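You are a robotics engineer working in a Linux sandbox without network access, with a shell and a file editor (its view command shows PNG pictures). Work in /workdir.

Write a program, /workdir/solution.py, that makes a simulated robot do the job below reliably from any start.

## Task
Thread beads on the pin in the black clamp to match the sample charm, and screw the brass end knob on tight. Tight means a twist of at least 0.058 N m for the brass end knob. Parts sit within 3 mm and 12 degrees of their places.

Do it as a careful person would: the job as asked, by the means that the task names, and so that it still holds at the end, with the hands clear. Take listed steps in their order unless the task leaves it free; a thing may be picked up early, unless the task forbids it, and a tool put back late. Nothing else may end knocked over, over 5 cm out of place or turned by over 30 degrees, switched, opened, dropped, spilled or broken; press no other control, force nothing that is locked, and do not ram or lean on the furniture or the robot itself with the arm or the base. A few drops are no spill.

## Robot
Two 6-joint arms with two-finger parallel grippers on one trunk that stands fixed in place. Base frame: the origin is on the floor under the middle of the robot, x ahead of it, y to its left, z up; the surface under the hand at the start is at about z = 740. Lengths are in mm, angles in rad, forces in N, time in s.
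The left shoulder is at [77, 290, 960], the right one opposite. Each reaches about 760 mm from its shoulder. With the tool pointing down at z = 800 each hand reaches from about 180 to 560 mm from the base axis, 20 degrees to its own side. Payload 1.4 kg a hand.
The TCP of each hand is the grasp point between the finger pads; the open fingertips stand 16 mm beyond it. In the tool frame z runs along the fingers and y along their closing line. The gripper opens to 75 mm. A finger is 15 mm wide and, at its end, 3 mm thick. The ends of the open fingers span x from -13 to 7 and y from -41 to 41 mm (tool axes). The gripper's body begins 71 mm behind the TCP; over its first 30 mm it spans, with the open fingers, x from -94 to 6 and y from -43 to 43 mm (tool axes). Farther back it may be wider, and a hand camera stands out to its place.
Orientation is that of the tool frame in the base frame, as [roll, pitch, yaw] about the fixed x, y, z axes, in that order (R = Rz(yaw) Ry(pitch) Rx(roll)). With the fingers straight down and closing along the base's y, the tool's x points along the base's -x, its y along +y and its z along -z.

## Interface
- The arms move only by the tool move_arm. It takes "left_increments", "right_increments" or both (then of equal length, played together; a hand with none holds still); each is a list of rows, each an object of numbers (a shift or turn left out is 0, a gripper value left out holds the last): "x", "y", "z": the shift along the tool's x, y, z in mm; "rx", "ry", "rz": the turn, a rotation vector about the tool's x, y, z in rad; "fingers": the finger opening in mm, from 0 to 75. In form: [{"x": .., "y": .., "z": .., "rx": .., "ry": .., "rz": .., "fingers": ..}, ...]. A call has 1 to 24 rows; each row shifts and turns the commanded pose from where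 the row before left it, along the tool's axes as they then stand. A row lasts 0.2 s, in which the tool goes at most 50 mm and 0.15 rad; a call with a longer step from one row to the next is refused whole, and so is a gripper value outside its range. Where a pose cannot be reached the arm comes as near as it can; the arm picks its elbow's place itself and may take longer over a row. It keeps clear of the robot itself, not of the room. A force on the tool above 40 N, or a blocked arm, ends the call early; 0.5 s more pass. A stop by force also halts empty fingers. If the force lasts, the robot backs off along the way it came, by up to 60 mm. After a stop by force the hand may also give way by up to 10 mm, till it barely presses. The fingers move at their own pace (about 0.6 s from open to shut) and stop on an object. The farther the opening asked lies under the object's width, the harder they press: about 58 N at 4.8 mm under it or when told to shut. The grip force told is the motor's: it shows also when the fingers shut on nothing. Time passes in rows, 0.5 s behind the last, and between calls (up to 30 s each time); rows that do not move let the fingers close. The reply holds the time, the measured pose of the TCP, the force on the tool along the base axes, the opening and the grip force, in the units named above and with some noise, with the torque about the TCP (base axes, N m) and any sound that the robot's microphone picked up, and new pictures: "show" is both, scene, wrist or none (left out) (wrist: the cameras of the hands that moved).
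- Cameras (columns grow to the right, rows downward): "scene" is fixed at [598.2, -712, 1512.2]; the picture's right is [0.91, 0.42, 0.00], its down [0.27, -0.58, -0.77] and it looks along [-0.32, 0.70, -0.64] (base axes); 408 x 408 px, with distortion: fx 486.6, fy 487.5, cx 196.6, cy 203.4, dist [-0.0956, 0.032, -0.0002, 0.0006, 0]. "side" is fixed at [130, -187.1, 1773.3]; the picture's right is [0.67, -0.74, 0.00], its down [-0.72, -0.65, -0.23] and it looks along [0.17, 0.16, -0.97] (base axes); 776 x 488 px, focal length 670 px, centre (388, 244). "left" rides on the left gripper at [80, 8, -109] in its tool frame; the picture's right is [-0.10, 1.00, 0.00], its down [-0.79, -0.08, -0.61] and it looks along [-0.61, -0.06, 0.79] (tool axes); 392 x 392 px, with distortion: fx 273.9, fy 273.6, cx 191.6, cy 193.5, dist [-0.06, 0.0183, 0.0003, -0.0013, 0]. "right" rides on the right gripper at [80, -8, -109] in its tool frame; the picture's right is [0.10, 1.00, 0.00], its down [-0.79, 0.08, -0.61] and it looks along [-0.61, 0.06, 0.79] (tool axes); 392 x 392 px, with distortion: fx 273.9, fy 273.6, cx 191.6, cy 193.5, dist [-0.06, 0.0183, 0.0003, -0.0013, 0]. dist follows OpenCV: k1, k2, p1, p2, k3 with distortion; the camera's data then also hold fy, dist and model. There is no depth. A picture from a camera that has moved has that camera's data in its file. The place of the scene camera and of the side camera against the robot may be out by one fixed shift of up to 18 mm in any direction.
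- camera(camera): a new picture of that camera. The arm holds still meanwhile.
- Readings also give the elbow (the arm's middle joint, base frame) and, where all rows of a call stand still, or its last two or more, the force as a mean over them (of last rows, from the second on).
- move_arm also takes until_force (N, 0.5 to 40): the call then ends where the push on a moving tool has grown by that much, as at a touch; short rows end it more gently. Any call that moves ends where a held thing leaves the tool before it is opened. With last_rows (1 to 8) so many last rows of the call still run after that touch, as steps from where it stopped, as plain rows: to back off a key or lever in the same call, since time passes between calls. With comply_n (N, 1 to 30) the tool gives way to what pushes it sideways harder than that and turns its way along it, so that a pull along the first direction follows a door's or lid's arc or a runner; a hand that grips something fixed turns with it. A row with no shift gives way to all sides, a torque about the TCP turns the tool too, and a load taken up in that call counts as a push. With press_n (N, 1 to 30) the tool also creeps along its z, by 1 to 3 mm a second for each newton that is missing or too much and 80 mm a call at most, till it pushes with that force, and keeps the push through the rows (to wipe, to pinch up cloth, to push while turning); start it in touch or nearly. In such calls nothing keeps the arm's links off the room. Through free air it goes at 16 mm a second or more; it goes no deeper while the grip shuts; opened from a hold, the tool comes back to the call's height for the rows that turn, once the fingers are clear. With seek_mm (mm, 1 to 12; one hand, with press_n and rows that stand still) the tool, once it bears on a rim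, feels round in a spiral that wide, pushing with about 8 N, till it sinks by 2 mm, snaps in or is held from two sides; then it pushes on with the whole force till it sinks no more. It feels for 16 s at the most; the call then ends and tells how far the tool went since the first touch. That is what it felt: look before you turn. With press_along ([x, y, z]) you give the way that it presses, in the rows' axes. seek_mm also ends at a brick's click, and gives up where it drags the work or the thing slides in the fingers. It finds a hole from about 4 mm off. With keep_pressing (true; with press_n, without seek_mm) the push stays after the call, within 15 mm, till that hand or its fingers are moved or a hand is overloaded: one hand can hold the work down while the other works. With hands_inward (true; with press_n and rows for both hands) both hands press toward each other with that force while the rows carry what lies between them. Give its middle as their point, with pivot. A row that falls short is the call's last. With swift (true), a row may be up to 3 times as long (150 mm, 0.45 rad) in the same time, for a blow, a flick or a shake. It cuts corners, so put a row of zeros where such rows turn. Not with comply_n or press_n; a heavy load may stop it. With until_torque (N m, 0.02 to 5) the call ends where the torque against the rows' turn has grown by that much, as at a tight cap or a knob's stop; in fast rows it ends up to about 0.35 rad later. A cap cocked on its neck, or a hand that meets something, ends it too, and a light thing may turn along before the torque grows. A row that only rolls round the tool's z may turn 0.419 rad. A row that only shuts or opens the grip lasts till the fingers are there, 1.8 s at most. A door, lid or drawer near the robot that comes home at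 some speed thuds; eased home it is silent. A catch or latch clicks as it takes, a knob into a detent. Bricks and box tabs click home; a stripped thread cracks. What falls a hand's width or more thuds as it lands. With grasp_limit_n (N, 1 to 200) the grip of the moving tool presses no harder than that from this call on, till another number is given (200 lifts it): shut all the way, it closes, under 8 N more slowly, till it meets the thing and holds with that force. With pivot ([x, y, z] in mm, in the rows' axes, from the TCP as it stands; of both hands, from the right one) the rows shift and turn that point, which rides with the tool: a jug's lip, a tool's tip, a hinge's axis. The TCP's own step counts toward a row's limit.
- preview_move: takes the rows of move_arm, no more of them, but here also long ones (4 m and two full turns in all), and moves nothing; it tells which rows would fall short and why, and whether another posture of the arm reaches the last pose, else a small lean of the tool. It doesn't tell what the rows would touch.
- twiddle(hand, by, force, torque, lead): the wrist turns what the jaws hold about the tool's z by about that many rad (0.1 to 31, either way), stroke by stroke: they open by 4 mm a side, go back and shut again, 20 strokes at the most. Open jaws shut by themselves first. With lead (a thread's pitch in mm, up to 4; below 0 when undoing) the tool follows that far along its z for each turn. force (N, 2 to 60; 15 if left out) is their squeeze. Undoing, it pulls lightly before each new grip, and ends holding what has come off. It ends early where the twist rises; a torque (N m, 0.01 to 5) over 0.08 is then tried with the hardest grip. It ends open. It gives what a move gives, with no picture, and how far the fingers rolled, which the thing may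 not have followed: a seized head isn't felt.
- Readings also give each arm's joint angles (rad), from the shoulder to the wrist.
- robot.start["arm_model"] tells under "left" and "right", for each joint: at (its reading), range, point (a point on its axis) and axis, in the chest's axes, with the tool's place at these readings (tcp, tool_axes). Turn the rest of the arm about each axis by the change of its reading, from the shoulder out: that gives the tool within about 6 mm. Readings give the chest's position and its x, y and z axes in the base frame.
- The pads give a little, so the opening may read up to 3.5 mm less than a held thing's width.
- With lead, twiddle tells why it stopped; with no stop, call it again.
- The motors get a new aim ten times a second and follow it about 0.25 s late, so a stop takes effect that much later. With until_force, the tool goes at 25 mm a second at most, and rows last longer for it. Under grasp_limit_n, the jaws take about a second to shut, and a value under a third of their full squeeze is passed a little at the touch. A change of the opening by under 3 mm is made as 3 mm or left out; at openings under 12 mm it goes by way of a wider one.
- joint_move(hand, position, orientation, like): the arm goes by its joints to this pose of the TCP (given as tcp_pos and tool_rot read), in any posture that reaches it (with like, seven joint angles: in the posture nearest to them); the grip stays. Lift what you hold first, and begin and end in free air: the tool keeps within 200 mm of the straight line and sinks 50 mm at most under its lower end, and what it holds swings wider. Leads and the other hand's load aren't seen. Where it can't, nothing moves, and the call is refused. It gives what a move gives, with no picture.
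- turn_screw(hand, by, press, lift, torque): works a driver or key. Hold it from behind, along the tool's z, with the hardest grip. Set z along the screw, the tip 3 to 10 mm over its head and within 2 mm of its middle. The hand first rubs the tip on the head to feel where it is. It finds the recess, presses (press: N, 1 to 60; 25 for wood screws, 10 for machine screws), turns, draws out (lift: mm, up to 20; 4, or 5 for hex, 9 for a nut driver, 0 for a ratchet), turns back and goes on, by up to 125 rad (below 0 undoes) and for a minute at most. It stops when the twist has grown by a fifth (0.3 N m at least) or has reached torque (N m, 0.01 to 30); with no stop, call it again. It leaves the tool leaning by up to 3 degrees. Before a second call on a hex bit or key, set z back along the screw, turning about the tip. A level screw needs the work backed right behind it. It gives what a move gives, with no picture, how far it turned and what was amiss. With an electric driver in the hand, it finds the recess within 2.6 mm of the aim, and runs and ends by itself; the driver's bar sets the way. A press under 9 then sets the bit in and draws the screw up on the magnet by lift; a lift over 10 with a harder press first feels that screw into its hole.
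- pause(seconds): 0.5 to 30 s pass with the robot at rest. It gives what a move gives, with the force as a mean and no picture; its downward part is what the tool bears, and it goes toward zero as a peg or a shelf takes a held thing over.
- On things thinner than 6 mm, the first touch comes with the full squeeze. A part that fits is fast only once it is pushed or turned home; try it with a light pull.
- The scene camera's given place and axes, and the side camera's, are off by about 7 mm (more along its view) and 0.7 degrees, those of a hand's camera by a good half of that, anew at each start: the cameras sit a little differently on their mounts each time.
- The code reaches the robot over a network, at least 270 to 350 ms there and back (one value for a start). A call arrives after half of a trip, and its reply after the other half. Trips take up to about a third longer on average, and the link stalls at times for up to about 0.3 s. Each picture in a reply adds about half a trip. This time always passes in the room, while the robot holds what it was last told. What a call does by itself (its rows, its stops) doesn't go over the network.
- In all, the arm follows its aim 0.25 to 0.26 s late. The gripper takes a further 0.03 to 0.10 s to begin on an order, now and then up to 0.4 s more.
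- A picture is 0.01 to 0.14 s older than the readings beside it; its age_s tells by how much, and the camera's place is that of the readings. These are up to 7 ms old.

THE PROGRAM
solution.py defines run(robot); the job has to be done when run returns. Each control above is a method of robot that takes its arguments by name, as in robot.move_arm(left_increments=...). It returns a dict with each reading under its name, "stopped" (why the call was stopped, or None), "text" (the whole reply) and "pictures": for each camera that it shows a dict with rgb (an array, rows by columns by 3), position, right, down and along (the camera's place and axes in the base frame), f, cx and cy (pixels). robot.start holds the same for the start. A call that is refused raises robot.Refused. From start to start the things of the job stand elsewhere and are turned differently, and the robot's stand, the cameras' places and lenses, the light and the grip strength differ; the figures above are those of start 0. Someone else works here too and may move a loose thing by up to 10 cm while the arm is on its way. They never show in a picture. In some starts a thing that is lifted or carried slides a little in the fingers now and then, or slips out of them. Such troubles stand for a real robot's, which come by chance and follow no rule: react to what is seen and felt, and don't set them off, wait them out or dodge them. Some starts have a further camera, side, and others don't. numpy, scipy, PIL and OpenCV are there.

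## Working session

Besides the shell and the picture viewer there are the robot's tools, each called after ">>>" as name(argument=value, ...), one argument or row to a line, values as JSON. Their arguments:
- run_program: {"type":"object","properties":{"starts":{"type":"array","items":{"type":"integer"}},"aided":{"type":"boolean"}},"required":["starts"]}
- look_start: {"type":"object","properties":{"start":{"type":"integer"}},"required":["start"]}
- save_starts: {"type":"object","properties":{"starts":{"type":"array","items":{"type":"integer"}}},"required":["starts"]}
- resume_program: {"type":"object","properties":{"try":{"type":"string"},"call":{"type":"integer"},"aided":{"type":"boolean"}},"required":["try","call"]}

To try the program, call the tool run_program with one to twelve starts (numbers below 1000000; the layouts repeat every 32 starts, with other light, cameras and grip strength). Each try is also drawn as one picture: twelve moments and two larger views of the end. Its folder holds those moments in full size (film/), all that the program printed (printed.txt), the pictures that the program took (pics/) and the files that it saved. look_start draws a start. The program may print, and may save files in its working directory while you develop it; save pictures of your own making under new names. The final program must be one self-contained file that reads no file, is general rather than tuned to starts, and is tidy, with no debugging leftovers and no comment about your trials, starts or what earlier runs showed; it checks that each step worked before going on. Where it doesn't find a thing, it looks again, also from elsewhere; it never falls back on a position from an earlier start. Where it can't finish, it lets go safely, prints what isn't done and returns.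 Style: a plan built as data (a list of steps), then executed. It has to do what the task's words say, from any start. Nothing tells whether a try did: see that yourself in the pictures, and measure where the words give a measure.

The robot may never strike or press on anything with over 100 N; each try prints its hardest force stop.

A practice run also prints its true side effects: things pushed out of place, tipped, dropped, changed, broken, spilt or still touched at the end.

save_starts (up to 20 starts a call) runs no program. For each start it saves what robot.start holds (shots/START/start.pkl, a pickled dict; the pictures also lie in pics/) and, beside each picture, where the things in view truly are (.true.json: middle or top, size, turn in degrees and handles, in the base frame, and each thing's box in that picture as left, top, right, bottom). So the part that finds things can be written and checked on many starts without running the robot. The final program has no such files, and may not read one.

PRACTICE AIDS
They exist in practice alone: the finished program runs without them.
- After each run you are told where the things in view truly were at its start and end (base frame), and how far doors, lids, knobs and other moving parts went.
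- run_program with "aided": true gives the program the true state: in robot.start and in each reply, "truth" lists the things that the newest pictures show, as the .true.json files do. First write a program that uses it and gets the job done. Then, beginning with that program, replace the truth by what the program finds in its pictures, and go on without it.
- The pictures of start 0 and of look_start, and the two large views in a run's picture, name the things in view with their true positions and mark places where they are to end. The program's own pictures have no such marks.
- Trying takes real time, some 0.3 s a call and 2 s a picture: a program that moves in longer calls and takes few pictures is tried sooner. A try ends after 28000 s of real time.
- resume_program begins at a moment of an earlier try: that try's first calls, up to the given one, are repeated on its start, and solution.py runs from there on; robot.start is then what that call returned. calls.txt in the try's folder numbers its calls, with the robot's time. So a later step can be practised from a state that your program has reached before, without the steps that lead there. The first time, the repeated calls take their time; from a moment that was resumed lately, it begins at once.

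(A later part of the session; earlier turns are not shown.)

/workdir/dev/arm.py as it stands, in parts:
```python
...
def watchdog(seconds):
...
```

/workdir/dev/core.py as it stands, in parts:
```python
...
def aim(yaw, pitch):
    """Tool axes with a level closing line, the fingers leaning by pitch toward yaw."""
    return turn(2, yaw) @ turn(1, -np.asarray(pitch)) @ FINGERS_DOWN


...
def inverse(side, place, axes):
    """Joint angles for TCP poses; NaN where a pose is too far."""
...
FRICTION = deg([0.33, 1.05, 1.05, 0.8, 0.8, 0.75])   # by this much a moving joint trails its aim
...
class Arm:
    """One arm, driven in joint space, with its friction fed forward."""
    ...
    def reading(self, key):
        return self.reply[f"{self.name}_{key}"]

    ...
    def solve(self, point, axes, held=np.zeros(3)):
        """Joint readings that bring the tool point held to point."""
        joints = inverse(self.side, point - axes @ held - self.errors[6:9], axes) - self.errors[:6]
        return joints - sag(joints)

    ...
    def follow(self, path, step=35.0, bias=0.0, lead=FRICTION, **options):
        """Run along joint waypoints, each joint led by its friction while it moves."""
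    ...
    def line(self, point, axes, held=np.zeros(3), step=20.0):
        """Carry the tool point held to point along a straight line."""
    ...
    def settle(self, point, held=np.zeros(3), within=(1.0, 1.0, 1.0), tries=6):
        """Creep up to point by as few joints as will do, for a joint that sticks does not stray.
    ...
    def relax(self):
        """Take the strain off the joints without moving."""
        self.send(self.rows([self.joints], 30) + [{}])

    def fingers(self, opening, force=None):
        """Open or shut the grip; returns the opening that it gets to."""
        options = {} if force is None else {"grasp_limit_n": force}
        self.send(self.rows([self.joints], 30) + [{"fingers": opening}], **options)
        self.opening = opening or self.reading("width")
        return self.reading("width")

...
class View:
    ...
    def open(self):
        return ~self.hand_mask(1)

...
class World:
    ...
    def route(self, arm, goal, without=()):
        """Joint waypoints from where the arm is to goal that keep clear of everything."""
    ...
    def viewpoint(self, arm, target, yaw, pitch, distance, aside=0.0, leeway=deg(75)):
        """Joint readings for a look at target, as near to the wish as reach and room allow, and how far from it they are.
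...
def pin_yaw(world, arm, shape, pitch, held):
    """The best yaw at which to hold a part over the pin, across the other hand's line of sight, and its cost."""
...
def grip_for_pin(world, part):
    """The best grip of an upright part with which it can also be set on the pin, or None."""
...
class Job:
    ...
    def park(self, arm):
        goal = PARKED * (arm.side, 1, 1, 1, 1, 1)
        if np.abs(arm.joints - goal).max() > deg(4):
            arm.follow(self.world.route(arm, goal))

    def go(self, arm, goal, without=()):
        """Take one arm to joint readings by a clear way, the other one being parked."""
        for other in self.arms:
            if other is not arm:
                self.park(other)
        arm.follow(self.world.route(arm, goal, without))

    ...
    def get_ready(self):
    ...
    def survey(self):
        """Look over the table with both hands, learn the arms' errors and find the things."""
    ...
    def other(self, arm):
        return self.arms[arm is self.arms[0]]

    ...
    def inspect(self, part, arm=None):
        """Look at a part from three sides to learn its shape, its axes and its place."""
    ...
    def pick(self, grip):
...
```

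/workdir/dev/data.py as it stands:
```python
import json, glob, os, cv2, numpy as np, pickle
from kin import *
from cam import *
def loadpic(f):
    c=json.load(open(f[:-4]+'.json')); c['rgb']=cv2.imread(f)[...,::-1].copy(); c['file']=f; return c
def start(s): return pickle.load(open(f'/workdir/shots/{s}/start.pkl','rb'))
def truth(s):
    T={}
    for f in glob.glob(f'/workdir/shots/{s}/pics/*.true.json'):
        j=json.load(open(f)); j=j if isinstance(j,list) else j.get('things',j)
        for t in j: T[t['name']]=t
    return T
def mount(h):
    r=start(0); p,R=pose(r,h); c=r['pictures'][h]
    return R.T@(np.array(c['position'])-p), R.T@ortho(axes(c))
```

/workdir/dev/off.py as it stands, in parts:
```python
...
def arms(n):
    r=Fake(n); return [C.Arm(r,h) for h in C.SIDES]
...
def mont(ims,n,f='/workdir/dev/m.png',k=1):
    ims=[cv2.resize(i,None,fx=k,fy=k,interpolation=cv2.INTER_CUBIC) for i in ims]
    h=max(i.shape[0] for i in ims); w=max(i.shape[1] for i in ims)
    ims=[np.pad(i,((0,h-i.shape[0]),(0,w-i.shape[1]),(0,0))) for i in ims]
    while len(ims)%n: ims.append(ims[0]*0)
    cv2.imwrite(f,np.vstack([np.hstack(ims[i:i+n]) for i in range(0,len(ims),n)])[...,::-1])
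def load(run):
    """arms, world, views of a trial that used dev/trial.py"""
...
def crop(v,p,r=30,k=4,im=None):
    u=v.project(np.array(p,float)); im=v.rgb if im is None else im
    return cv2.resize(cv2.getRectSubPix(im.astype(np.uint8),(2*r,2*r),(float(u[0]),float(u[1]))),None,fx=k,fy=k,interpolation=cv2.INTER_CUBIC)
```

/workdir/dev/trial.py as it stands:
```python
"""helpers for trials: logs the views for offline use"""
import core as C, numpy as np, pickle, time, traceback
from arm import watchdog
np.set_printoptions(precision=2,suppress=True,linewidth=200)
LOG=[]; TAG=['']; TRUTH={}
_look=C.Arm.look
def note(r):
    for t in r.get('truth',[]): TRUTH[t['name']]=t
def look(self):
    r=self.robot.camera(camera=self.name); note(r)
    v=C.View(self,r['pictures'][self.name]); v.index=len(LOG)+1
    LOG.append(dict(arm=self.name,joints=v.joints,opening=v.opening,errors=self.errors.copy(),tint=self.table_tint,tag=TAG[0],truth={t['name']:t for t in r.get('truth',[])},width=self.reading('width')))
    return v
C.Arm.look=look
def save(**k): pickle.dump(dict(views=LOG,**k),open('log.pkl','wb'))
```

```bash
cd /workdir; head -32 runs/014_start3/printed.txt | cut -c1-170; echo; head -26 runs/014_start12/printed.txt | cut -c1-170; cd dev; cat > t26.py <<'E'
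from off import *
import sys
ims=[]
for run in sys.argv[1:]:
    A,W,V,L=load(run); vs=[v for v in V if v.tag.startswith('thread')]
    for v in vs[4:10]:
        im=v.rgb.astype(np.uint8).copy(); ims.append(crop(v,np.r_[W.pin,905],r=40,k=4))
mont(ims,6)
E
python t26.py 014_start3 014_start12
```

```text
pin [468. -31.] ([465.0, -30.0, 826.0], -90.0, 0) 10 parts
===== red round bead ([327.0, -259.0, 749.0], -148.0, 0)
inspect right red round [ 327.8  -260.7   750.34] tilt 0 fault 0.09 miss 0.3
right [ 0. 20.] [1.87 0.   9.5 ] 35
 sight [ 0.04 -0.14  0.  ] fill 0.84 fault 0.10
 sight [0.38 0.42 0.03] fill 0.80 fault 0.15
 sight [ 0.22 -0.23  0.01] fill 0.84 fault 0.17
 at True [-0.29 -0.07 -0.43] [-1.8, -0.4, 2.4]
 width 19.8 16.8
 hold [1.45 0.   9.19] [-0.36  0.31 -0.26] fault 0.11
 true ([328.0, -259.0, 786.0], -150.0, 3)
 hold [1.1  0.31 8.94] [-0.02  0.01 -0.01] fault 0.09
 tip [467.38 -31.7  899.02] offset [ -0.93   1.49 -21.11] clear 1.20 1.09 fault 1.00 [-0.    0.03 -0.    0.01] [1.41 1.83 0.26]
 miss [ 0.18  1.16 -4.81]
 hold [1.07 0.32 8.92] [ 0.    0.02 -0.  ] fault 0.09
 tip [468.26 -33.22 898.44] offset [ -1.18  -0.29 -16.86] clear 1.13 1.19 fault 1.00 [-0.01  0.02 -0.    0.01] [0.57 3.03 0.71]
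 miss [-0.26 -0.77 -0.38]
 hold [1.07 0.34 8.92] [-0.   -0.01 -0.  ] fault 0.10
 tip [468.58 -33.5  898.45] offset [ -0.64   0.26 -17.01] clear 1.02 1.16 fault 1.00 [-0. -0.  0. -0.] [1.65 2.33 0.11]
 miss [ 0.54 -0.1  -0.29]
 hold [1.07 0.33 8.92] [-0.    0.01 -0.  ] fault 0.09
 tip [467.96 -32.93 898.45] offset [ -1.31   0.27 -16.75] clear 1.06 1.14 fault 1.00 [ 0.01 -0.   -0.    0.  ] [2.39 1.25 0.13]
 miss [-0.56 -0.43 -0.16]
 hold [1.07 0.34 8.92] [ 0.02 -0.02  0.01] fault 0.10
 tip [467.66 -32.55 898.54] offset [ -1.63   0.15 -16.78] clear 1.15 1.16 fault 1.00 [ 0. -0.  0. -0.] [2.01 1.36 0.1 ]
 miss [-0.85 -0.37 -0.26]
 hold [1.09 0.32 8.93] [0. 0. 0.] fault 0.09
 tip [467.63 -32.84 898.29] offset [ -1.74   0.03 -17.47] clear 1.16 1.17 fault 1.00 [-0.    0.01 -0.    0.  ] [1.9  2.11 0.67]
 miss [-0.92 -0.87 -0.86]
 hold [1.09 0.32 8.93] [-0.01  0.   -0.01] fault 0.10
 tip [467.46 -33.98 900.17] offset [  0.64   1.04 -14.71] clear 1.05 1.13 fault 0.07 [-0.05 -0.79 -0.16  1.43] [ 1.03  1.87 -0.5 ]
 SUNK 0.7 [-6.84, -3.68, 1.07]

pin [467.  18.] ([465.0, 20.0, 826.0], -90.0, 0) 10 parts
===== red round bead ([288.0, -114.0, 749.0], 58.0, 0)
inspect right red round [ 288.68 -115.17  749.65] tilt 0 fault 0.13 miss 0.2
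right [70. 28.] [2.38 0.   9.51] 35
 sight [ 0.5  -0.64 -0.03] fill 0.81 fault 0.17
 sight [ 0.14 -0.15 -0.01] fill 0.78 fault 0.17
 sight [-0.1  -0.79 -0.08] fill 0.78 fault 0.21
 at True [ 0.57 -0.35  0.  ] [-0.8, 0.5, 0.3]
 width 20.1 16.9
 hold [2.88 0.   9.24] [0.42 0.18 0.28] fault 0.18
 true ([290.0, -113.0, 785.0], 57.0, 1)
 hold [3.3  0.18 9.52] [-0.01 -0.05 -0.  ] fault 0.17
 tip [463.29  15.73 899.09] offset [  0.    -1.61 -23.43] clear 1.07 1.16 fault 0.07 [-0.01 -0.31 -0.08  0.74] [ 0.27  1.77 -1.81]
 miss [ 1.23 -0.32 -6.47]
 hold [3.29 0.13 9.52] [0.03 0.02 0.02] fault 0.16
 tip [461.94  17.04 899.92] offset [ -1.37   0.44 -16.12] clear 1.06 1.11 fault 0.13 [ 0.01 -0.24 -0.04  0.49] [ 3.38  1.48 -3.6 ]
 miss [-0.69  1.38  0.62]
 hold [3.32 0.15 9.54] [-0.01 -0.   -0.01] fault 0.17
 tip [461.81  16.55 899.46] offset [ -1.23  -1.88 -16.44] clear 1.05 1.21 fault 0.15 [-0.01 -0.26 -0.04  0.6 ] [ 3.01  3.8  -2.93]
 miss [-0.73 -1.13  0.36]
 hold [3.3  0.15 9.53] [ 0.01 -0.01  0.01] fault 0.18
 tip [461.86  16.43 899.67] offset [  0.63  -0.91 -15.2 ] clear 1.11 1.01 fault 0.18 [-0.01 -0.24 -0.04  0.53] [ 3.1   3.51 -3.16]
 miss [1.19 0.11 1.55]
 hold [3.31 0.13 9.53] [-0.02  0.02 -0.01] fault 0.18
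 tip [462.32  16.39 899.52] offset [  0.32  -0.97 -14.22] clear 1.05 1.12 fault 0.18 [-0.01 -0.25 -0.03  0.57] [ 2.96  3.67 -3.43]
 miss [ 0.94 -0.41  2.61]
```

View /workdir/dev/m.png

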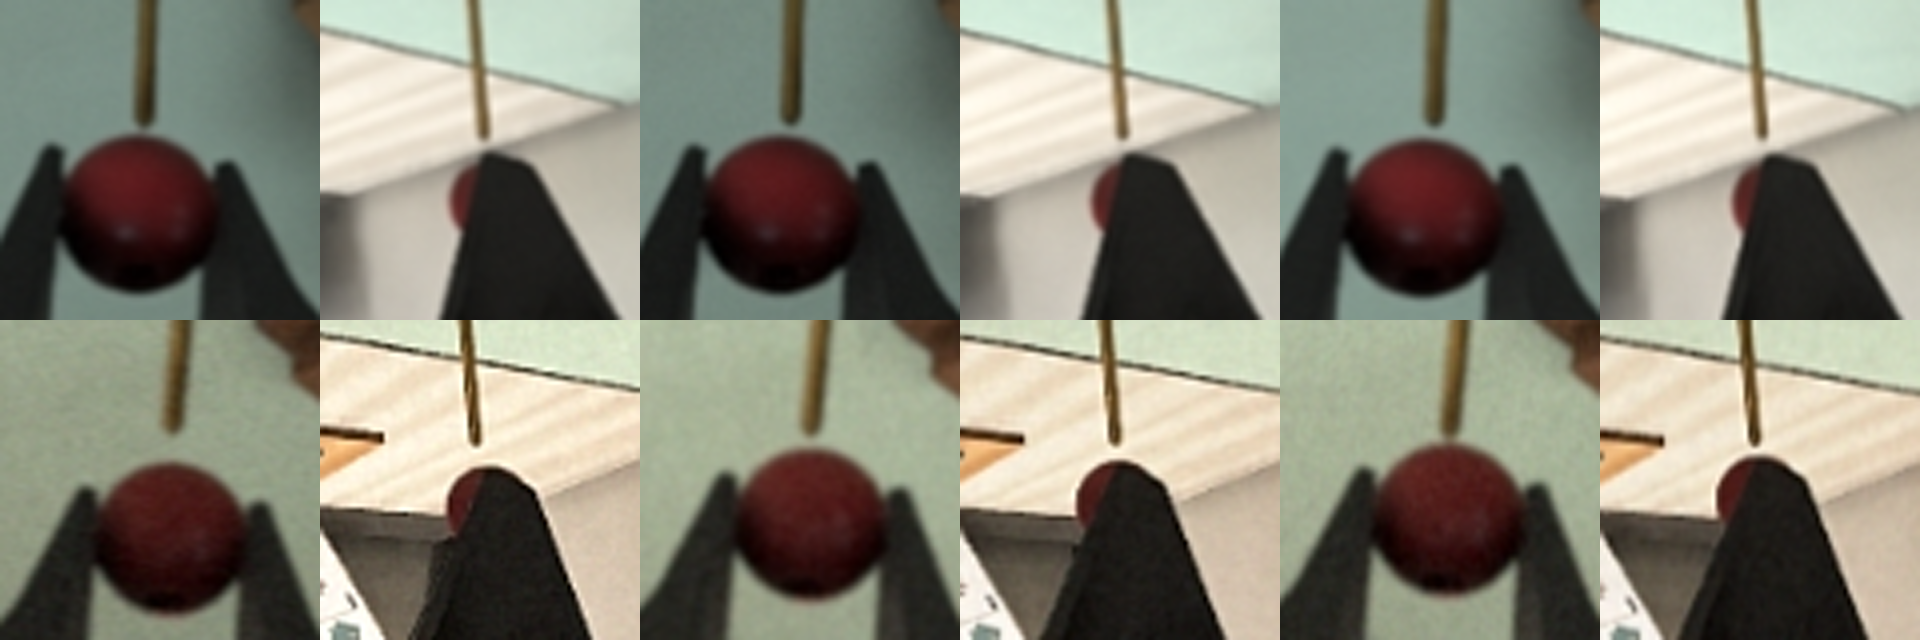

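```bash
cd /workdir; cat >> dev/trial.py <<'E'
SENT=[]
_send=C.Arm.send
def send(self,rows,via=None,**o):
    before=self.joints.copy(); t=self.reply['t']
    try: _send(self,rows,via,**o)
    finally: SENT.append(dict(arm=self.name,before=before,command=self.command.copy(),after=self.joints.copy(),rows=len(rows),tag=TAG[0],force=self.reply.get(self.name+'_mean force'),torque=self.reading('wrist_torque'),t=self.reply['t']))
C.Arm.send=send
def save(**k): pickle.dump(dict(views=LOG,sent=SENT,**k),open('log.pkl','wb'))
E
cat > solution.py <<'E'
import sys; sys.path.insert(0,'/workdir/dev')
from trial import *
deg=C.deg; C.say=lambda *a:None
NAMES=['red round bead','cream cube bead','teal barrel bead','yellow round bead','blue cube bead','cream round bead','brass end knob']
def tr(n):
    t=TRUTH.get(n); return t and (t['centre'],t['yaw'],t['tilt'])
def run(robot):
    watchdog(2400); note(robot.start); J=C.Job(robot); W=J.world; HELD={}; rnd=np.random.default_rng(1)
    try:
        J.get_ready(); TAG[0]='survey'; J.survey()
        for n in NAMES:
            TAG[0]=n
            off=np.r_[W.pin-TRUTH['charm pin']['centre'][:2],0]
            part=min(W.parts,key=lambda p:np.linalg.norm(p.middle-TRUTH[n]['centre']-off))
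            J.inspect(part)
            grip=C.grip_for_pin(W,part); arm=grip.arm; other=J.other(arm)
            TAG[0]='pick '+n; J.pick(grip)
            yaw=C.pin_yaw(W,arm,part.shape,grip.pitch,grip.held)[0]; axes=C.aim(yaw,grip.pitch); tip=np.r_[W.pin,900]
            J.go(arm,arm.solve(tip+35*C.UP,axes,grip.mouth)); arm.line(tip+20*C.UP,axes,grip.mouth,step=8)
            TAG[0]='steps'
            for i in range(6): arm.settle(tip+[rnd.normal()*1.0,rnd.normal()*1.0,20],grip.mouth,(0.3,0.3,2.5),tries=3)
            arm.line(tip+11*C.UP,axes,grip.mouth,step=8); arm.relax()
            TAG[0]='watch '+n; arm.look()
            for az,pitch in ((45,35),(60,20),(60,35),(60,50),(75,35),(90,35),(115,35),(135,30)):
                j=W.viewpoint(other,tip+10*C.UP,yaw+arm.side*deg(az),deg(pitch),230,leeway=deg(9))[0]
                if j is None: continue
                try: other.follow(W.route(other,j))
                except C.Trouble as e: print(e); continue
                other.look()
            arm.look(); HELD[n]=dict(held=grip.held,part_axes=grip.part_axes,shape=part.shape.name,colour=part.colour,joints=arm.joints+arm.play,opening=arm.opening,arm=arm.name)
            TAG[0]='back'; J.park(other); arm.line(tip+40*C.UP,axes,grip.mouth)
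            J.go(arm,arm.solve(part.middle+35*C.UP,grip.axes,grip.held)); arm.line(part.middle,grip.axes,grip.held,step=6); arm.fingers(grip.opening)
            arm.line(part.middle+35*C.UP,grip.axes,grip.held); arm.look(); W.parts.append(part); print(n,tr(n))
    except Exception: traceback.print_exc(file=sys.stdout)
    save(pin=W.pin,sample=W.sample,boards=W.boards,truth=TRUTH,held=HELD)
E
```

```text
(no output)
```

>>> run_program(
  starts=[3,10,13,20],
  aided=true,
)

```text
start 3: the program ran to its end; ended at 645 s after 388 calls; force stops 0; side effects: none; picture: runs/015_start3/film.png
truly, at the start (base frame, mm): red round bead middle [327.0, -259.0, 749.0], turned -148.0 degrees; cream cube bead middle [419.0, 44.0, 748.0], turned 28.0 degrees; teal barrel bead middle [430.0, -285.0, 751.0], turned -140.0 degrees; yellow round bead middle [339.0, -72.0, 749.0], turned -178.0 degrees; blue cube bead middle [343.0, 40.0, 748.0], turned -146.0 degrees; cream round bead middle [532.0, -92.0, 749.0], turned -48.0 degrees; brass end knob middle [583.0, -273.0, 748.0], turned 19.0 degrees; blue barrel bead middle [435.0, -171.0, 759.0], turned -90.0 degrees; dark bead board middle [435.0, -195.0, 747.0], turned -90.0 degrees; red cube bead middle [387.0, 111.0, 756.0], turned -90.0 degrees; pale bead board middle [435.0, 135.0, 747.0], turned -90.0 degrees; teal round bead middle [435.0, 111.0, 757.0], turned -90.0 degrees; charm pin middle [465.0, -30.0, 826.0], turned -90.0 degrees; bearing cap middle [495.0, -492.0, 754.0], turned -90.0 degrees; bearing cap middle [495.0, -537.0, 754.0], turned -90.0 degrees; sample charm middle [630.0, -62.0, 825.0], turned -59.0 degrees
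truly, at the end (base frame, mm): red round bead middle [328.0, -261.0, 749.0], turned -150.0 degrees; cream cube bead middle [425.0, 45.0, 748.0], turned 27.0 degrees; teal barrel bead middle [425.0, -287.0, 751.0], turned -141.0 degrees; yellow round bead middle [334.0, -75.0, 749.0], turned -177.0 degrees; blue cube bead middle [347.0, 42.0, 748.0], turned -144.0 degrees; cream round bead middle [511.0, -99.0, 750.0], turned 64.0 degrees; brass end knob middle [583.0, -273.0, 748.0], turned 19.0 degrees; charm pin middle [465.0, -30.0, 826.0], turned -90.0 degrees; sample charm middle [630.0, -62.0, 825.0], turned -59.0 degrees; blue barrel bead middle [435.0, -171.0, 759.0], turned -90.0 degrees; dark bead board middle [435.0, -195.0, 747.0], turned -90.0 degrees; teal round bead middle [435.0, 111.0, 757.0], turned -90.0 degrees; pale bead board middle [435.0, 135.0, 747.0], turned -90.0 degrees; red cube bead middle [387.0, 111.0, 756.0], turned -90.0 degrees; bearing cap middle [495.0, -492.0, 754.0], turned -90.0 degrees; bearing cap middle [495.0, -537.0, 754.0], turned -90.0 degrees
the left arm has no clear way
red round bead ([328.0, -261.0, 749.0], -150.0, 0)
cream cube bead ([425.0, 45.0, 748.0], 27.0, 0)
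the left arm has no clear way
teal barrel bead ([425.0, -287.0, 751.0], -141.0, 0)
the left arm has no clear way
yellow round bead ([334.0, -75.0, 749.0], -177.0, 0)
the left arm has no clear way
blue cube bead ([347.0, 42.0, 748.0], -144.0, 0)
Traceback (most recent call last):
  File "solution.py", line 17, in run
    TAG[0]='pick '+n; J.pick(grip)
                      ~~~~~~^^^^^^
  File "/workdir/dev/core.py", line 1335, in pick
    width = arm.fingers(0, GRIP)
  File "/workdir/dev/core.py", line 333, in fingers
    self.send(self.rows([self.joints], 30) + [{"fingers": opening}], **options)
    ~~~~~~~~~^^^^^^^^^^^^^^^^^^^^^^^^^^^^^^^^^^^^^^^^^^^^^^^^^^^^^^^^^^^^^^^^^^
  File "/workdir/dev/trial.py", line 20, in send
    try: _send(self,rows,via,**o)
         ~~~~~^^^^^^^^^^^^^^^^^^^
  File "/workdir/dev/core.py", line 269, in send
    raise Trouble(f"the {self.name} arm was stopped: {reply['stopped']}")
core.Trouble: the right arm was stopped: stopped in row 2 (right hand): the held thing left the tool; the commanded pose is now the measured one

start 10: the program ran to its end; ended at 883 s after 505 calls; force stops 0; side effects: none; picture: runs/015_start10/film.png
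truly, at the start (base frame, mm): red round bead middle [533.0, -207.0, 749.0], turned -143.0 degrees; cream cube bead middle [577.0, 276.0, 748.0], turned 108.0 degrees; teal barrel bead middle [359.0, -194.0, 759.0], turned -170.0 degrees; yellow round bead middle [278.0, 212.0, 749.0], turned 19.0 degrees; blue cube bead middle [401.0, 55.0, 748.0], turned 6.0 degrees; cream round bead middle [335.0, -59.0, 749.0], turned -50.0 degrees; brass end knob middle [529.0, -100.0, 748.0], turned -153.0 degrees; blue barrel bead middle [379.0, -144.0, 759.0], turned -102.0 degrees; dark bead board middle [375.0, -168.0, 747.0], turned -102.0 degrees; charm pin middle [465.0, 20.0, 826.0], turned -90.0 degrees; red cube bead middle [387.0, 161.0, 756.0], turned -90.0 degrees; pale bead board middle [435.0, 185.0, 747.0], turned -90.0 degrees; teal round bead middle [435.0, 161.0, 757.0], turned -90.0 degrees; sample charm middle [589.0, -30.0, 825.0], turned -115.0 degrees; bearing cap middle [495.0, -442.0, 754.0], turned -90.0 degrees
truly, at the end (base frame, mm): red round bead middle [533.0, -233.0, 750.0], turned 171.0 degrees; cream cube bead middle [576.0, 274.0, 748.0], turned 108.0 degrees; teal barrel bead middle [356.0, -194.0, 759.0], turned -172.0 degrees; yellow round bead middle [270.0, 213.0, 749.0], turned 19.0 degrees; blue cube bead middle [401.0, 53.0, 748.0], turned 7.0 degrees; cream round bead middle [332.0, -61.0, 749.0], turned -49.0 degrees; brass end knob middle [529.0, -100.0, 748.0], turned -153.0 degrees; dark bead board middle [375.0, -168.0, 747.0], turned -102.0 degrees; blue barrel bead middle [379.0, -144.0, 759.0], turned -102.0 degrees; bearing cap middle [495.0, -442.0, 754.0], turned -90.0 degrees; sample charm middle [589.0, -30.0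, 825.0], turned -115.0 degrees; bearing cap middle [495.0, -487.0, 754.0], turned -90.0 degrees; charm pin middle [465.0, 20.0, 826.0], turned -90.0 degrees; top bridge middle [635.0, -490.0, 761.0], turned -90.0 degrees; short bearing block middle [495.0, -532.0, 766.0], turned -90.0 degrees; wide parts board middle [575.0, -555.0, 748.0], turned -90.0 degrees
the left arm has no clear way
red round bead ([535.0, -214.0, 750.0], -158.0, 43)
cream cube bead ([576.0, 274.0, 748.0], 108.0, 0)
teal barrel bead ([356.0, -194.0, 759.0], -172.0, 0)
yellow round bead ([270.0, 213.0, 749.0], 19.0, 0)
blue cube bead ([401.0, 53.0, 748.0], 7.0, 0)
cream round bead ([332.0, -61.0, 749.0], -49.0, 0)
brass end knob ([529.0, -100.0, 748.0], -153.0, 0)

start 13: the program ran to its end; ended at 84 s after 50 calls; force stops 0; side effects: none; picture: runs/015_start13/film.png
truly, at the start (base frame, mm): red round bead middle [324.0, -179.0, 749.0], turned 46.0 degrees; cream cube bead middle [485.0, 328.0, 748.0], turned -111.0 degrees; teal barrel bead middle [562.0, -28.0, 751.0], turned 175.0 degrees; yellow round bead middle [371.0, 44.0, 749.0], turned -136.0 degrees; blue cube bead middle [327.0, 168.0, 748.0], turned -100.0 degrees; cream round bead middle [512.0, -95.0, 749.0], turned 97.0 degrees; brass end knob middle [446.0, -81.0, 756.0], turned 66.0 degrees; charm pin middle [465.0, 70.0, 826.0], turned -90.0 degrees; red cube bead middle [387.0, 211.0, 756.0], turned -90.0 degrees; teal round bead middle [435.0, 211.0, 757.0], turned -90.0 degrees; blue barrel bead middle [359.0, -42.0, 759.0], turned -73.0 degrees; pale bead board middle [435.0, 235.0, 747.0], turned -90.0 degrees; dark bead board middle [366.0, -65.0, 747.0], turned -73.0 degrees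; sample charm middle [564.0, 113.0, 825.0], turned -96.0 degrees; short bearing block middle [495.0, -482.0, 766.0], turned -90.0 degrees; short bearing block middle [495.0, -527.0, 766.0], turned -90.0 degrees
truly, at the end (base frame, mm): red round bead middle [373.0, -195.0, 749.0], turned 46.0 degrees; cream cube bead middle [485.0, 328.0, 748.0], turned -111.0 degrees; teal barrel bead middle [562.0, -28.0, 751.0], turned 175.0 degrees; yellow round bead middle [371.0, 44.0, 749.0], turned -136.0 degrees; blue cube bead middle [327.0, 168.0, 748.0], turned -100.0 degrees; cream round bead middle [512.0, -95.0, 749.0], turned 97.0 degrees; brass end knob middle [446.0, -81.0, 756.0], turned 66.0 degrees; dark bead board middle [366.0, -65.0, 747.0], turned -73.0 degrees; blue barrel bead middle [359.0, -42.0, 759.0], turned -73.0 degrees; charm pin middle [465.0, 70.0, 826.0], turned -90.0 degrees; red cube bead middle [387.0, 211.0, 756.0], turned -90.0 degrees; pale bead board middle [435.0, 235.0, 747.0], turned -90.0 degrees; teal round bead middle [435.0, 211.0, 757.0], turned -90.0 degrees; sample charm middle [564.0, 113.0, 825.0], turned -96.0 degrees; wide parts board middle [575.0, -505.0, 748.0], turned -90.0 degrees
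Traceback (most recent call last):
  File "solution.py", line 15, in run
    J.inspect(part)
    ~~~~~~~~~^^^^^^
  File "/workdir/dev/core.py", line 1303, in inspect
    raise Trouble(f"the {part.colour} part is no longer where it was")
core.Trouble: the red part is no longer where it was

start 20: the program ran to its end; ended at 844 s after 499 calls; force stops 0; side effects: none; picture: runs/015_start20/film.png
truly, at the start (base frame, mm): red round bead middle [555.0, -9.0, 749.0], turned 166.0 degrees; cream cube bead middle [281.0, 122.0, 748.0], turned -85.0 degrees; teal barrel bead middle [335.0, 134.0, 751.0], turned 2.0 degrees; yellow round bead middle [239.0, 222.0, 749.0], turned 168.0 degrees; blue cube bead middle [361.0, 23.0, 748.0], turned 4.0 degrees; cream round bead middle [603.0, -107.0, 749.0], turned -56.0 degrees; brass end knob middle [439.0, -210.0, 748.0], turned -148.0 degrees; charm pin middle [415.0, 70.0, 826.0], turned -90.0 degrees; blue barrel bead middle [385.0, -71.0, 759.0], turned -90.0 degrees; dark bead board middle [385.0, -95.0, 747.0], turned -90.0 degrees; red cube bead middle [337.0, 211.0, 756.0], turned -90.0 degrees; teal round bead middle [385.0, 211.0, 757.0], turned -90.0 degrees; pale bead board middle [385.0, 235.0, 747.0], turned -90.0 degrees; sample charm middle [530.0, 146.0, 825.0], turned -95.0 degrees; bearing cap middle [445.0, -392.0, 754.0], turned -90.0 degrees; bearing cap middle [445.0, -437.0, 754.0], turned -90.0 degrees
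truly, at the end (base frame, mm): red round bead middle [554.0, -8.0, 749.0], turned 166.0 degrees; cream cube bead middle [275.0, 125.0, 748.0], turned -84.0 degrees; teal barrel bead middle [334.0, 135.0, 751.0], turned 2.0 degrees; yellow round bead middle [232.0, 225.0, 749.0], turned 158.0 degrees; blue cube bead middle [359.0, 19.0, 748.0], turned 5.0 degrees; cream round bead middle [602.0, -107.0, 749.0], turned -50.0 degrees; brass end knob middle [436.0, -209.0, 748.0], turned -147.0 degrees; dark bead board middle [385.0, -95.0, 747.0], turned -90.0 degrees; blue barrel bead middle [385.0, -71.0, 759.0], turned -90.0 degrees; bearing cap middle [445.0, -392.0, 754.0], turned -90.0 degrees; bearing cap middle [445.0, -437.0, 754.0], turned -90.0 degrees; short bearing block middle [445.0, -482.0, 766.0], turned -90.0 degrees; top bridge middle [585.0, -440.0, 761.0], turned -90.0 degrees; charm pin middle [415.0, 70.0, 826.0], turned -90.0 degrees; wide parts board middle [525.0, -505.0, 748.0], turned -90.0 degrees; short bearing block middle [445.0, -527.0, 766.0], turned -90.0 degrees
the left arm has no clear way
red round bead ([554.0, -8.0, 749.0], 166.0, 0)
cream cube bead ([275.0, 125.0, 748.0], -84.0, 0)
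teal barrel bead ([334.0, 135.0, 751.0], 2.0, 0)
yellow round bead ([232.0, 225.0, 749.0], 158.0, 0)
blue cube bead ([359.0, 19.0, 748.0], 5.0, 0)
the left arm has no clear way
cream round bead ([602.0, -107.0, 749.0], -50.0, 0)
the left arm has no clear way
the left arm has no clear way
the left arm has no clear way
the left arm has no clear way
brass end knob ([436.0, -209.0, 748.0], -147.0, 0)
```

```bash
cd /workdir/dev; cat > t27.py <<'E'
from off import *
R=[]
for s in (3,10,20):
    L=pickle.load(open(f'/workdir/runs/015_start{s}/log.pkl','rb')); S=L['sent']
    for i,m in enumerate(S):
        if m['tag']=='steps' and m['rows']<=4: R.append((s,m['arm'],np.degrees(m['command']-m['before']),np.degrees(m['after']-m['before']),np.degrees(m['command']-m['after'])))
print(len(R))
for j in range(5):
    c=np.array([r[2][j] for r in R]); d=np.array([r[3][j] for r in R]); mv=np.abs(c)>0.05
    print('joint',j+1,'n',mv.sum(),'still drift',np.abs(d[~mv]).mean().round(3),np.abs(d[~mv]).max().round(2))
    o=np.argsort(np.abs(c[mv])); print('  ',' '.join('%.2f>%.2f'%(a,b) for a,b in list(zip(c[mv][o],d[mv][o]))[::max(1,mv.sum()//36)]))
E
python t27.py; cat > t28.py <<'E'
from off import *
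import sys
A,W,V,L=load('015_start3'); n='cream round bead'; vs=[v for v in V if v.tag in('pick '+n,n)]; t=vs[0].meta['truth'][n]; print(t)
ims=[crop(v,t['centre'],r=45,k=3) for v in vs]
A,W,V,L=load('015_start10'); n='red round bead'; vs=[v for v in V if v.tag in('pick '+n,'back')][:6]
for v in vs: t=v.meta['truth'][n]; print(t['centre'],t['tilt']); ims.append(crop(v,t['centre'],r=45,k=3))
mont(ims,6)
E
python t28.py
```

```text
350
joint 1 n 51 still drift 0.043 0.28
   0.06>-0.05 0.15>0.05 -0.27>-0.05 0.36>-0.01 0.36>0.18 -0.36>-0.19 0.36>0.13 0.36>0.32 -0.36>-0.11 0.36>0.03 -0.36>-0.11 0.37>0.27 0.37>0.10 0.37>0.24 -0.37>-0.23 0.38>0.10 -0.38>-0.07 -0.38>-0.07 -0.38>-0.11 -0.38>-0.15 0.38>0.03 -0.38>-0.05 -0.40>-0.26 0.43>0.05 0.43>0.34 0.44>0.06 0.45>0.05 -0.46>-0.29 0.47>0.03 -0.48>-0.34 0.48>0.04 0.48>0.02 0.50>0.16 -0.54>-0.32 0.57>0.11 -0.60>-0.07 0.61>0.08 0.61>0.33 0.63>0.02 -0.64>-0.31 0.71>0.24 0.74>0.04 -0.74>-0.03 0.77>0.36 0.84>0.17 -0.86>-0.18 0.90>0.45 -0.91>-0.23 -1.00>-0.50 -1.02>-0.39 1.14>0.48
joint 2 n 235 still drift 0.063 0.26
   -0.32>0.16 0.98>0.07 1.03>0.14 -1.08>-0.05 1.10>0.07 1.12>0.15 1.14>0.02 1.15>-0.01 -1.16>-0.10 -1.17>-0.10 -1.17>0.12 -1.19>0.02 -1.21>-0.03 1.23>0.43 -1.25>-0.02 1.28>0.04 -1.30>-0.09 -1.31>-0.13 -1.34>-0.14 -1.36>-0.13 -1.39>-0.07 -1.41>-0.05 1.42>0.00 -1.43>-0.07 -1.46>-0.05 -1.49>-0.05 -1.54>-0.20 1.56>0.66 -1.60>-0.37 1.65>0.20 -1.71>-0.18 1.77>0.68 -1.79>0.01 -1.87>-0.07 -1.96>-0.42 -2.06>-0.06 -2.15>-0.33 -2.40>-1.04 -2.60>-0.64 5.11>3.17
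joint 3 n 8 still drift 0.145 1.08
   2.29>1.07 2.53>1.78 2.92>2.04 3.11>2.10 3.26>2.66 -4.80>-3.15 -6.77>-4.33 7.80>5.63
joint 4 n 168 still drift 0.098 0.47
   -0.88>0.05 -0.90>-0.09 -0.91>-0.48 0.91>0.30 0.92>0.67 -0.93>-0.10 -0.94>0.12 -0.94>0.20 0.95>0.53 -0.95>0.04 -0.97>0.03 0.99>0.36 -1.00>-0.72 -1.01>-0.72 1.02>0.30 1.05>0.37 1.06>0.36 1.07>0.34 1.08>0.39 1.09>-0.01 -1.10>-0.78 1.11>0.09 -1.11>-0.02 -1.12>-0.35 1.13>0.40 1.15>0.16 1.18>0.03 -1.19>-0.11 -1.21>0.06 1.23>1.20 -1.24>-0.10 -1.27>-0.15 1.29>0.12 1.33>0.28 -1.37>-0.82 -1.40>-0.75 -1.46>-1.10 1.50>0.45 -1.58>-0.52 1.72>1.23 -1.93>-1.30 -2.89>-2.28
joint 5 n 145 still drift 0.07 0.28
   0.07>-0.04 -0.87>-0.16 0.87>0.23 -0.88>-0.18 -0.88>-0.28 0.90>-0.00 0.91>0.03 -0.92>-0.22 -0.93>-0.10 0.94>0.28 0.96>0.23 -0.97>-0.28 -0.98>-0.11 1.00>0.71 -1.00>-0.43 -1.03>-0.16 -1.05>-0.34 1.05>0.10 -1.07>-0.18 -1.08>-0.53 1.09>0.17 1.13>0.37 -1.15>-0.27 1.16>0.69 -1.19>-0.53 1.20>0.63 -1.23>-0.53 1.25>0.22 -1.27>-0.69 -1.31>0.03 1.32>0.28 1.38>0.87 1.41>0.57 -1.56>-0.51 -1.70>-0.40 1.98>1.19 -3.18>-2.06
{'name': 'cream round bead', 'centre': [532.0, -92.0, 749.0], 'size': [22.0, 22.0, 19.0], 'yaw': -48.0, 'tilt': 0, 'foot_top_z': [740.0, 759.0]}
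[531.0, -207.0, 749.0] 0
[531.0, -207.0, 749.0] 0
[531.0, -207.0, 749.0] 0
[526.0, -209.0, 778.0] 5
[535.0, -214.0, 750.0] 43
[535.0, -214.0, 750.0] 43
```

View /workdir/dev/m.png

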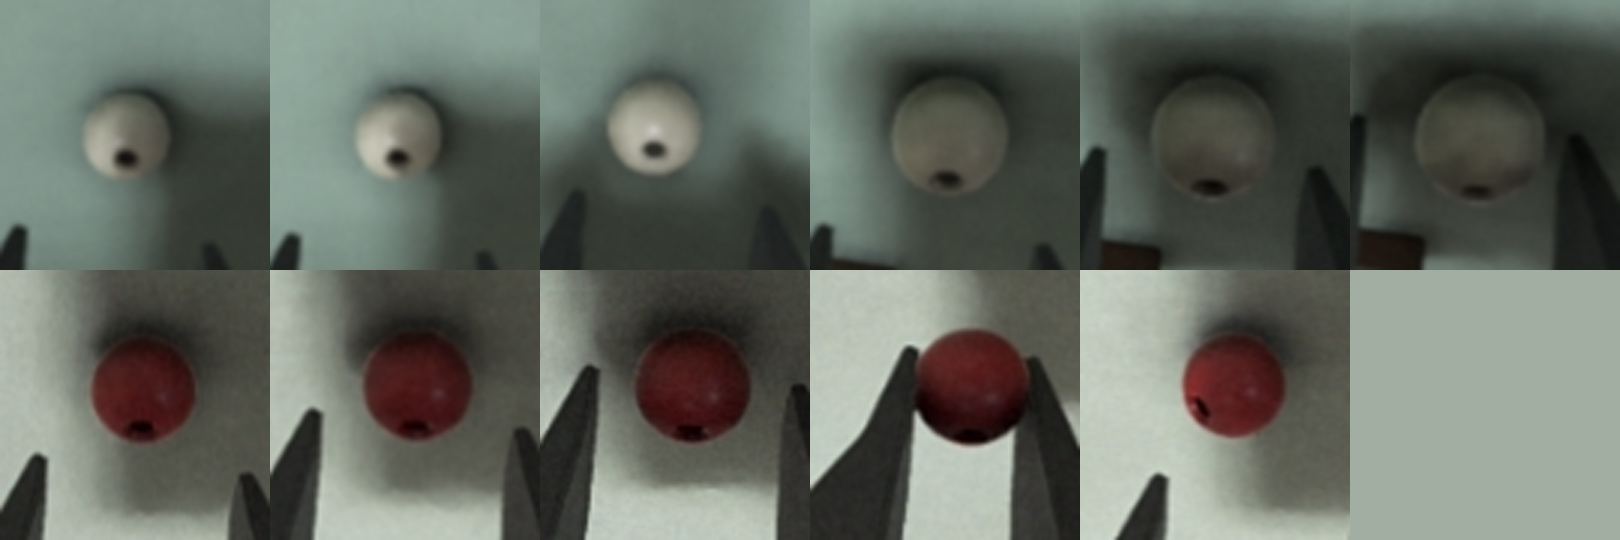

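```bash
cd /workdir/dev; cat > t27.py <<'E'
from off import *
for s in (10,20):
    L=pickle.load(open(f'/workdir/runs/015_start{s}/log.pkl','rb')); S=L['sent']; k=0; blocks=[]; 
    for i,m in enumerate(S):
        if m['tag']=='steps':
            if S[i-1]['tag']!='steps': blocks.append([])
            blocks[-1].append(m)
    for b in blocks[:3]:
        print(s,b[0]['arm'])
        for j in (0,1,3,4):
            print('  j%d'%(j+1),' '.join(('%+.2f>%+.2f'%(c,d) if abs(c)>0.05 else '(%+.2f)'%d) for c,d in [np.degrees([m['command'][j]-m['before'][j],m['after'][j]-m['before'][j]]) for m in b[:15]]))
E
python t27.py; sed -n 1,12p /workdir/runs/015_start10/calls.txt | cut -c1-200
```

```text
10 right
  j1 (-0.03) (-0.08) (-0.04) (+0.01) (+0.03) (+0.03) (-0.06) (+0.04) (-0.00) (+0.06) (-0.02) (-0.05) (+0.03) (+0.01) (-0.04)
  j2 -1.58>-0.17 -1.84>-0.23 -1.78>-0.05 -1.19>-0.08 -1.33>-0.07 +1.03>+0.14 -1.19>-0.06 (-0.02) -1.12>-0.07 (+0.05) -1.15>-0.07 -1.36>-0.13 (+0.26) -1.16>-0.10 (-0.04)
  j4 -1.37>-0.82 (+0.13) (-0.03) +1.09>-0.01 +1.40>+0.20 (-0.11) -0.95>+0.04 -1.19>-0.79 +1.19>+0.07 +1.33>+0.28 +1.44>+0.55 (-0.18) -1.00>+0.01 (-0.11) (-0.16)
  j5 +1.40>+0.63 (-0.04) +1.13>+0.37 -1.09>-0.47 -0.95>-0.32 (+0.09) +0.89>+0.28 +0.96>+0.23 (+0.00) +1.05>+0.10 (+0.02) (+0.04) (-0.01) (+0.07) -0.88>-0.15
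10 left
  j1 (-0.16) (-0.01) (-0.02) (-0.00) (-0.01) (+0.01) (+0.00) (+0.01) (-0.01) (-0.05) (-0.03) (-0.01) (+0.00) (+0.04) (+0.01)
  j2 +1.23>-0.04 +1.56>+0.37 (-0.07) (-0.05) (+0.10) (-0.09) +1.23>+0.43 +1.17>-0.02 +1.37>-0.02 (-0.03) (-0.02) -1.25>+0.06 -1.48>-0.15 (+0.07) -1.16>+0.03
  j4 -1.23>-0.18 -1.47>+0.05 -1.90>-0.64 +0.99>+0.49 -0.97>+0.10 -1.27>-0.15 -0.91>-0.03 (-0.06) (-0.04) +0.94>+0.37 -0.93>-0.06 (+0.15) (-0.18) -0.88>+0.05 (+0.15)
  j5 (+0.06) +1.24>+0.29 +1.41>+0.57 +0.99>+0.30 (-0.11) (-0.11) (+0.12) (-0.00) (+0.00) -0.92>-0.22 (+0.12) (+0.01) +0.89>+0.21 +1.34>+0.57 (-0.12)
10 right
  j1 (+0.05) (+0.15) (+0.03) (+0.05) (+0.01) (+0.00) (-0.02) (-0.04) (-0.05) (+0.05) (-0.05) (+0.03) (+0.03) (-0.03) (-0.09)
  j2 (-0.08) +1.16>+0.04 (-0.06) +1.28>+0.07 +1.65>+0.20 +1.76>-0.11 +1.15>+0.01 -1.08>-0.05 +0.95>-0.02 +1.20>+0.09 +1.30>+0.02 +1.14>+0.02 +1.28>+0.04 +1.42>+0.00 +1.17>+0.10
  j4 +1.31>+0.39 +1.12>+0.92 -1.42>-0.61 -1.56>-0.93 (+0.28) (-0.18) -0.89>+0.00 (+0.13) (-0.17) -1.06>-0.26 (-0.02) (+0.01) (+0.01) (-0.03) (-0.11)
  j5 (-0.01) (-0.07) -1.05>-0.45 -1.09>-0.50 (+0.12) (-0.00) (+0.01) (+0.00) (+0.13) -1.27>-0.69 (+0.08) +1.98>+1.19 +1.05>+0.10 (-0.10) -0.99>-0.15
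20 right
  j1 (+0.01) (+0.04) (+0.05) (-0.04) (-0.02) (-0.07) (+0.05) (-0.03) (+0.03) (+0.04) (-0.02) (+0.04) (+0.02) (+0.01) (+0.03)
  j2 -2.15>-0.33 -2.68>-1.02 +1.09>+0.18 (-0.09) (-0.02) (-0.02) (+0.08) (-0.08) (+0.01) (-0.00) (+0.02) -1.16>-0.04 (+0.10) -1.14>-0.13 (+0.04)
  j4 -1.09>-0.70 +1.07>+0.34 (+0.05) +1.06>+0.07 +1.26>+0.78 -1.36>-0.80 -0.97>+0.03 -1.21>-0.67 +1.18>+0.03 +1.28>+0.15 +1.63>+0.57 (+0.13) -0.95>-0.01 (-0.05) -0.90>-0.09
  j5 +1.50>+0.61 +1.04>+0.15 (-0.15) -1.33>-0.38 -1.31>-0.54 +0.93>+0.38 +1.29>+0.29 +1.15>+0.59 -1.05>-0.34 (+0.09) -0.91>-0.12 -1.01>-0.19 -1.07>-0.18 (+0.05) (-0.02)
20 left
  j1 +0.63>+0.02 +0.90>+0.45 -0.46>-0.29 +0.36>+0.32 (+0.01) (-0.08) (+0.03) -0.38>-0.15 (+0.08) -0.37>-0.23 (+0.06) -0.38>-0.07 +0.37>+0.27 (-0.11) +0.36>+0.18
  j2 +1.41>+0.38 +1.26>-0.06 +1.56>+0.66 -1.71>-0.18 -2.23>-0.57 -1.91>-0.29 -1.07>-0.01 -1.21>-0.08 +1.23>+0.20 +1.17>-0.03 +1.40>+0.02 (-0.03) +1.17>-0.00 +1.77>+0.68 (-0.09)
  j4 (+0.07) (-0.09) (-0.06) +0.92>+0.41 -0.94>-0.17 (-0.05) (-0.03) (+0.08) -0.95>-0.39 +1.12>-0.08 +1.58>+0.53 (+0.08) -1.02>-0.59 (+0.14) (-0.06)
  j5 (+0.04) (-0.01) (-0.04) (-0.07) (+0.02) (+0.04) (-0.01) (-0.06) (-0.02) (+0.13) (+0.01) (-0.07) (+0.01) (+0.03) (-0.02)
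20 left
  j1 -0.60>-0.07 -0.74>-0.03 -0.86>-0.18 +0.61>+0.33 +0.36>-0.01 (-0.03) +0.48>+0.04 +0.57>+0.11 (+0.02) (-0.01) (+0.02) (+0.00) +0.45>+0.05 +0.48>+0.02 (-0.09)
  j2 +1.35>+0.40 (+0.05) -1.32>-0.18 (+0.18) (-0.10) +0.98>+0.09 +1.19>+0.01 +1.41>+0.52 -1.17>-0.10 -1.34>+0.00 -1.44>-0.03 -1.55>-0.00 -1.40>+0.04 -1.81>-0.17 -1.98>-0.45
  j4 +1.06>+0.19 (+0.29) (-0.12) -1.14>+0.07 -1.58>-0.52 (-0.01) (-0.05) (+0.03) (-0.12) -1.08>-0.45 (+0.03) (+0.02) +1.68>+1.12 (-0.11) (+0.06)
  j5 (-0.10) (-0.13) (-0.01) (+0.03) (+0.06) (-0.04) (+0.03) (+0.04) (-0.12) (+0.04) (-0.01) (+0.00) (+0.03) (+0.14) (-0.14)
1 0.9 s joint_move
2 2.0 s joint_move
3 4.9 s move_arm
4 7.2 s move_arm
5 7.6 s camera
6 10.2 s move_arm
7 10.6 s camera
8 13.7 s move_arm
9 14.0 s camera
10 16.7 s move_arm
11 17.1 s camera
12 19.6 s move_arm
```

```bash
cd /workdir/dev; cat > t29.py <<'E'
from off import *
from scipy.spatial.transform import Rotation as Ro
L=pickle.load(open('/workdir/runs/010_start0/log.pkl','rb'))
R=[l[3] for l in L]
J=np.array([r['right_joint angles'] for r in R]); print('direct',np.degrees(J.std(0)).round(3),len(J))
Q=np.array([C.inverse(-1,np.array(r['right_tcp_pos']),Ro.from_euler('xyz',r['right_tool_rot']).as_matrix()) for r in R]); print('ik',np.degrees(Q.std(0)).round(3))
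print('pos',np.std([r['right_tcp_pos'] for r in R],0),'rot',np.degrees(np.std(np.abs([r['right_tool_rot'] for r in R]),0)))
J=np.array([r['left_joint angles'] for r in R]);Q=np.array([C.inverse(1,np.array(r['left_tcp_pos']),Ro.from_euler('xyz',r['left_tool_rot']).as_matrix()) for r in R])
print(J[:3],Q[:3]); 
X=np.c_[J,np.ones(len(J))]; co=np.linalg.lstsq(X,Q,rcond=None)[0]; print(co.round(2),np.degrees((X@co-Q).std(0)))
A,W,V,L=load('015_start10')
for n,h in L['held'].items():
    vs=[v for v in V if v.tag=='watch '+n and v.arm.name==h['arm']]; print(np.degrees(vs[0].joints-vs[1].joints).round(3))
E
python t29.py
```

```text
direct [0. 0. 0. 0. 0. 0. 0.] 96
ik [0. 0. 0. 0. 0. 0.]
pos [0.   0.02 0.  ] rot [0. 0. 0.]
[[0.67 0.67 0.   1.23 1.27 1.58 0.93]
 [0.67 0.67 0.   1.22 1.27 1.58 0.94]
 [0.67 0.67 0.   1.22 1.27 1.57 0.94]] [[-0.67  0.67 -0.34 -0.3   0.01  0.93]
 [-0.67  0.67 -0.35 -0.3   0.01  0.94]
 [-0.67  0.67 -0.35 -0.3  -0.    0.94]]
[[-0.97  0.01  0.    0.03  0.05  0.01]
 [ 0.01  0.91  0.1  -0.03  0.01 -0.04]
 [ 0.    0.   -0.   -0.   -0.   -0.  ]
 [ 0.01 -0.06  1.08 -0.04  0.   -0.03]
 [ 0.01  0.03 -0.01  0.99 -0.01 -0.01]
 [-0.01  0.1  -0.13  0.05  0.99  0.  ]
 [ 0.    0.   -0.    0.    0.    1.  ]
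 [-0.05 -0.07 -1.52 -1.6  -1.59  0.08]] [0.04 0.07 0.08 0.07 0.05 0.05]
[-0.07  0.01 -0.02 -0.02  0.01  0.02]
[-0.01 -0.01  0.12 -0.04  0.01 -0.  ]
[-0.   -0.    0.11 -0.02 -0.01  0.  ]
[-0.03 -0.04  0.2  -0.05 -0.03 -0.01]
[ 0.01 -0.08  0.2  -0.01 -0.01 -0.01]
[-0.01 -0.11  0.45 -0.12  0.01  0.01]
[ 0.02 -0.01 -0.09  0.02 -0.01  0.01]
```

```bash
cd /workdir; cat > solution.py <<'E'
import sys; sys.path.insert(0,'/workdir/dev')
from trial import *
deg=C.deg
def run(robot):
    watchdog(1500); J=C.Job(robot); W=J.world; J.get_ready(); arm=J.arms[0]; J.park(J.arms[1])
    q0=arm.solve(np.array([450,60,985.]),C.aim(deg(-43),deg(25))); arm.follow([q0]); arm.relax(); base=arm.joints.copy(); rnd=np.random.default_rng(0)
    def cmd(*qs,still=1):
        rows=[]
        for q in qs: rows+=arm.rows([q],45)
        arm.send(rows+[{}]*still)
    for j in (0,2,3,4,5):
        e=np.eye(6)[j]; F=C.FRICTION[j]
        TAG[0]=f'ramp{j}'; c=arm.joints.copy(); cmd(c)
        for d in [0.5*F/deg(1)]+[0.12]*12+[-F/deg(1)*1.2]+[-0.12]*12: c=c+e*deg(d); cmd(c)
        TAG[0]=f'pulse{j}'; c=arm.joints.copy(); cmd(c)
        for a in (1.2,1.2,1.6,1.6,2,2,2.5,-1.2,-1.2,-1.6,-1.6,-2,-2,-2.5):
            c[j]=arm.joints[j]; cmd(c+e*F*a,c)
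        TAG[0]=f'dither{j}'; c=arm.joints.copy()
        for k in range(8):
            c[j]=base[j]+deg(rnd.uniform(-.6,.6)); cmd(*[c+e*F*a for a in (2.6,-2.3,2,-1.8,1.6,-1.4,1.2,-1,.8,-.6,0)])
        TAG[0]=f'again{j}'; c=arm.joints.copy()
        for k in range(8):
            c[j]=base[j]+F+deg(rnd.uniform(-.4,.4)); cmd(c-e*(2*F+deg(1.5)),c-e*(2*F+deg(1.5)),*[c-e*a for a in deg([1.5,1,.5,0])])
    save()
E
```

```text
(no output)
```

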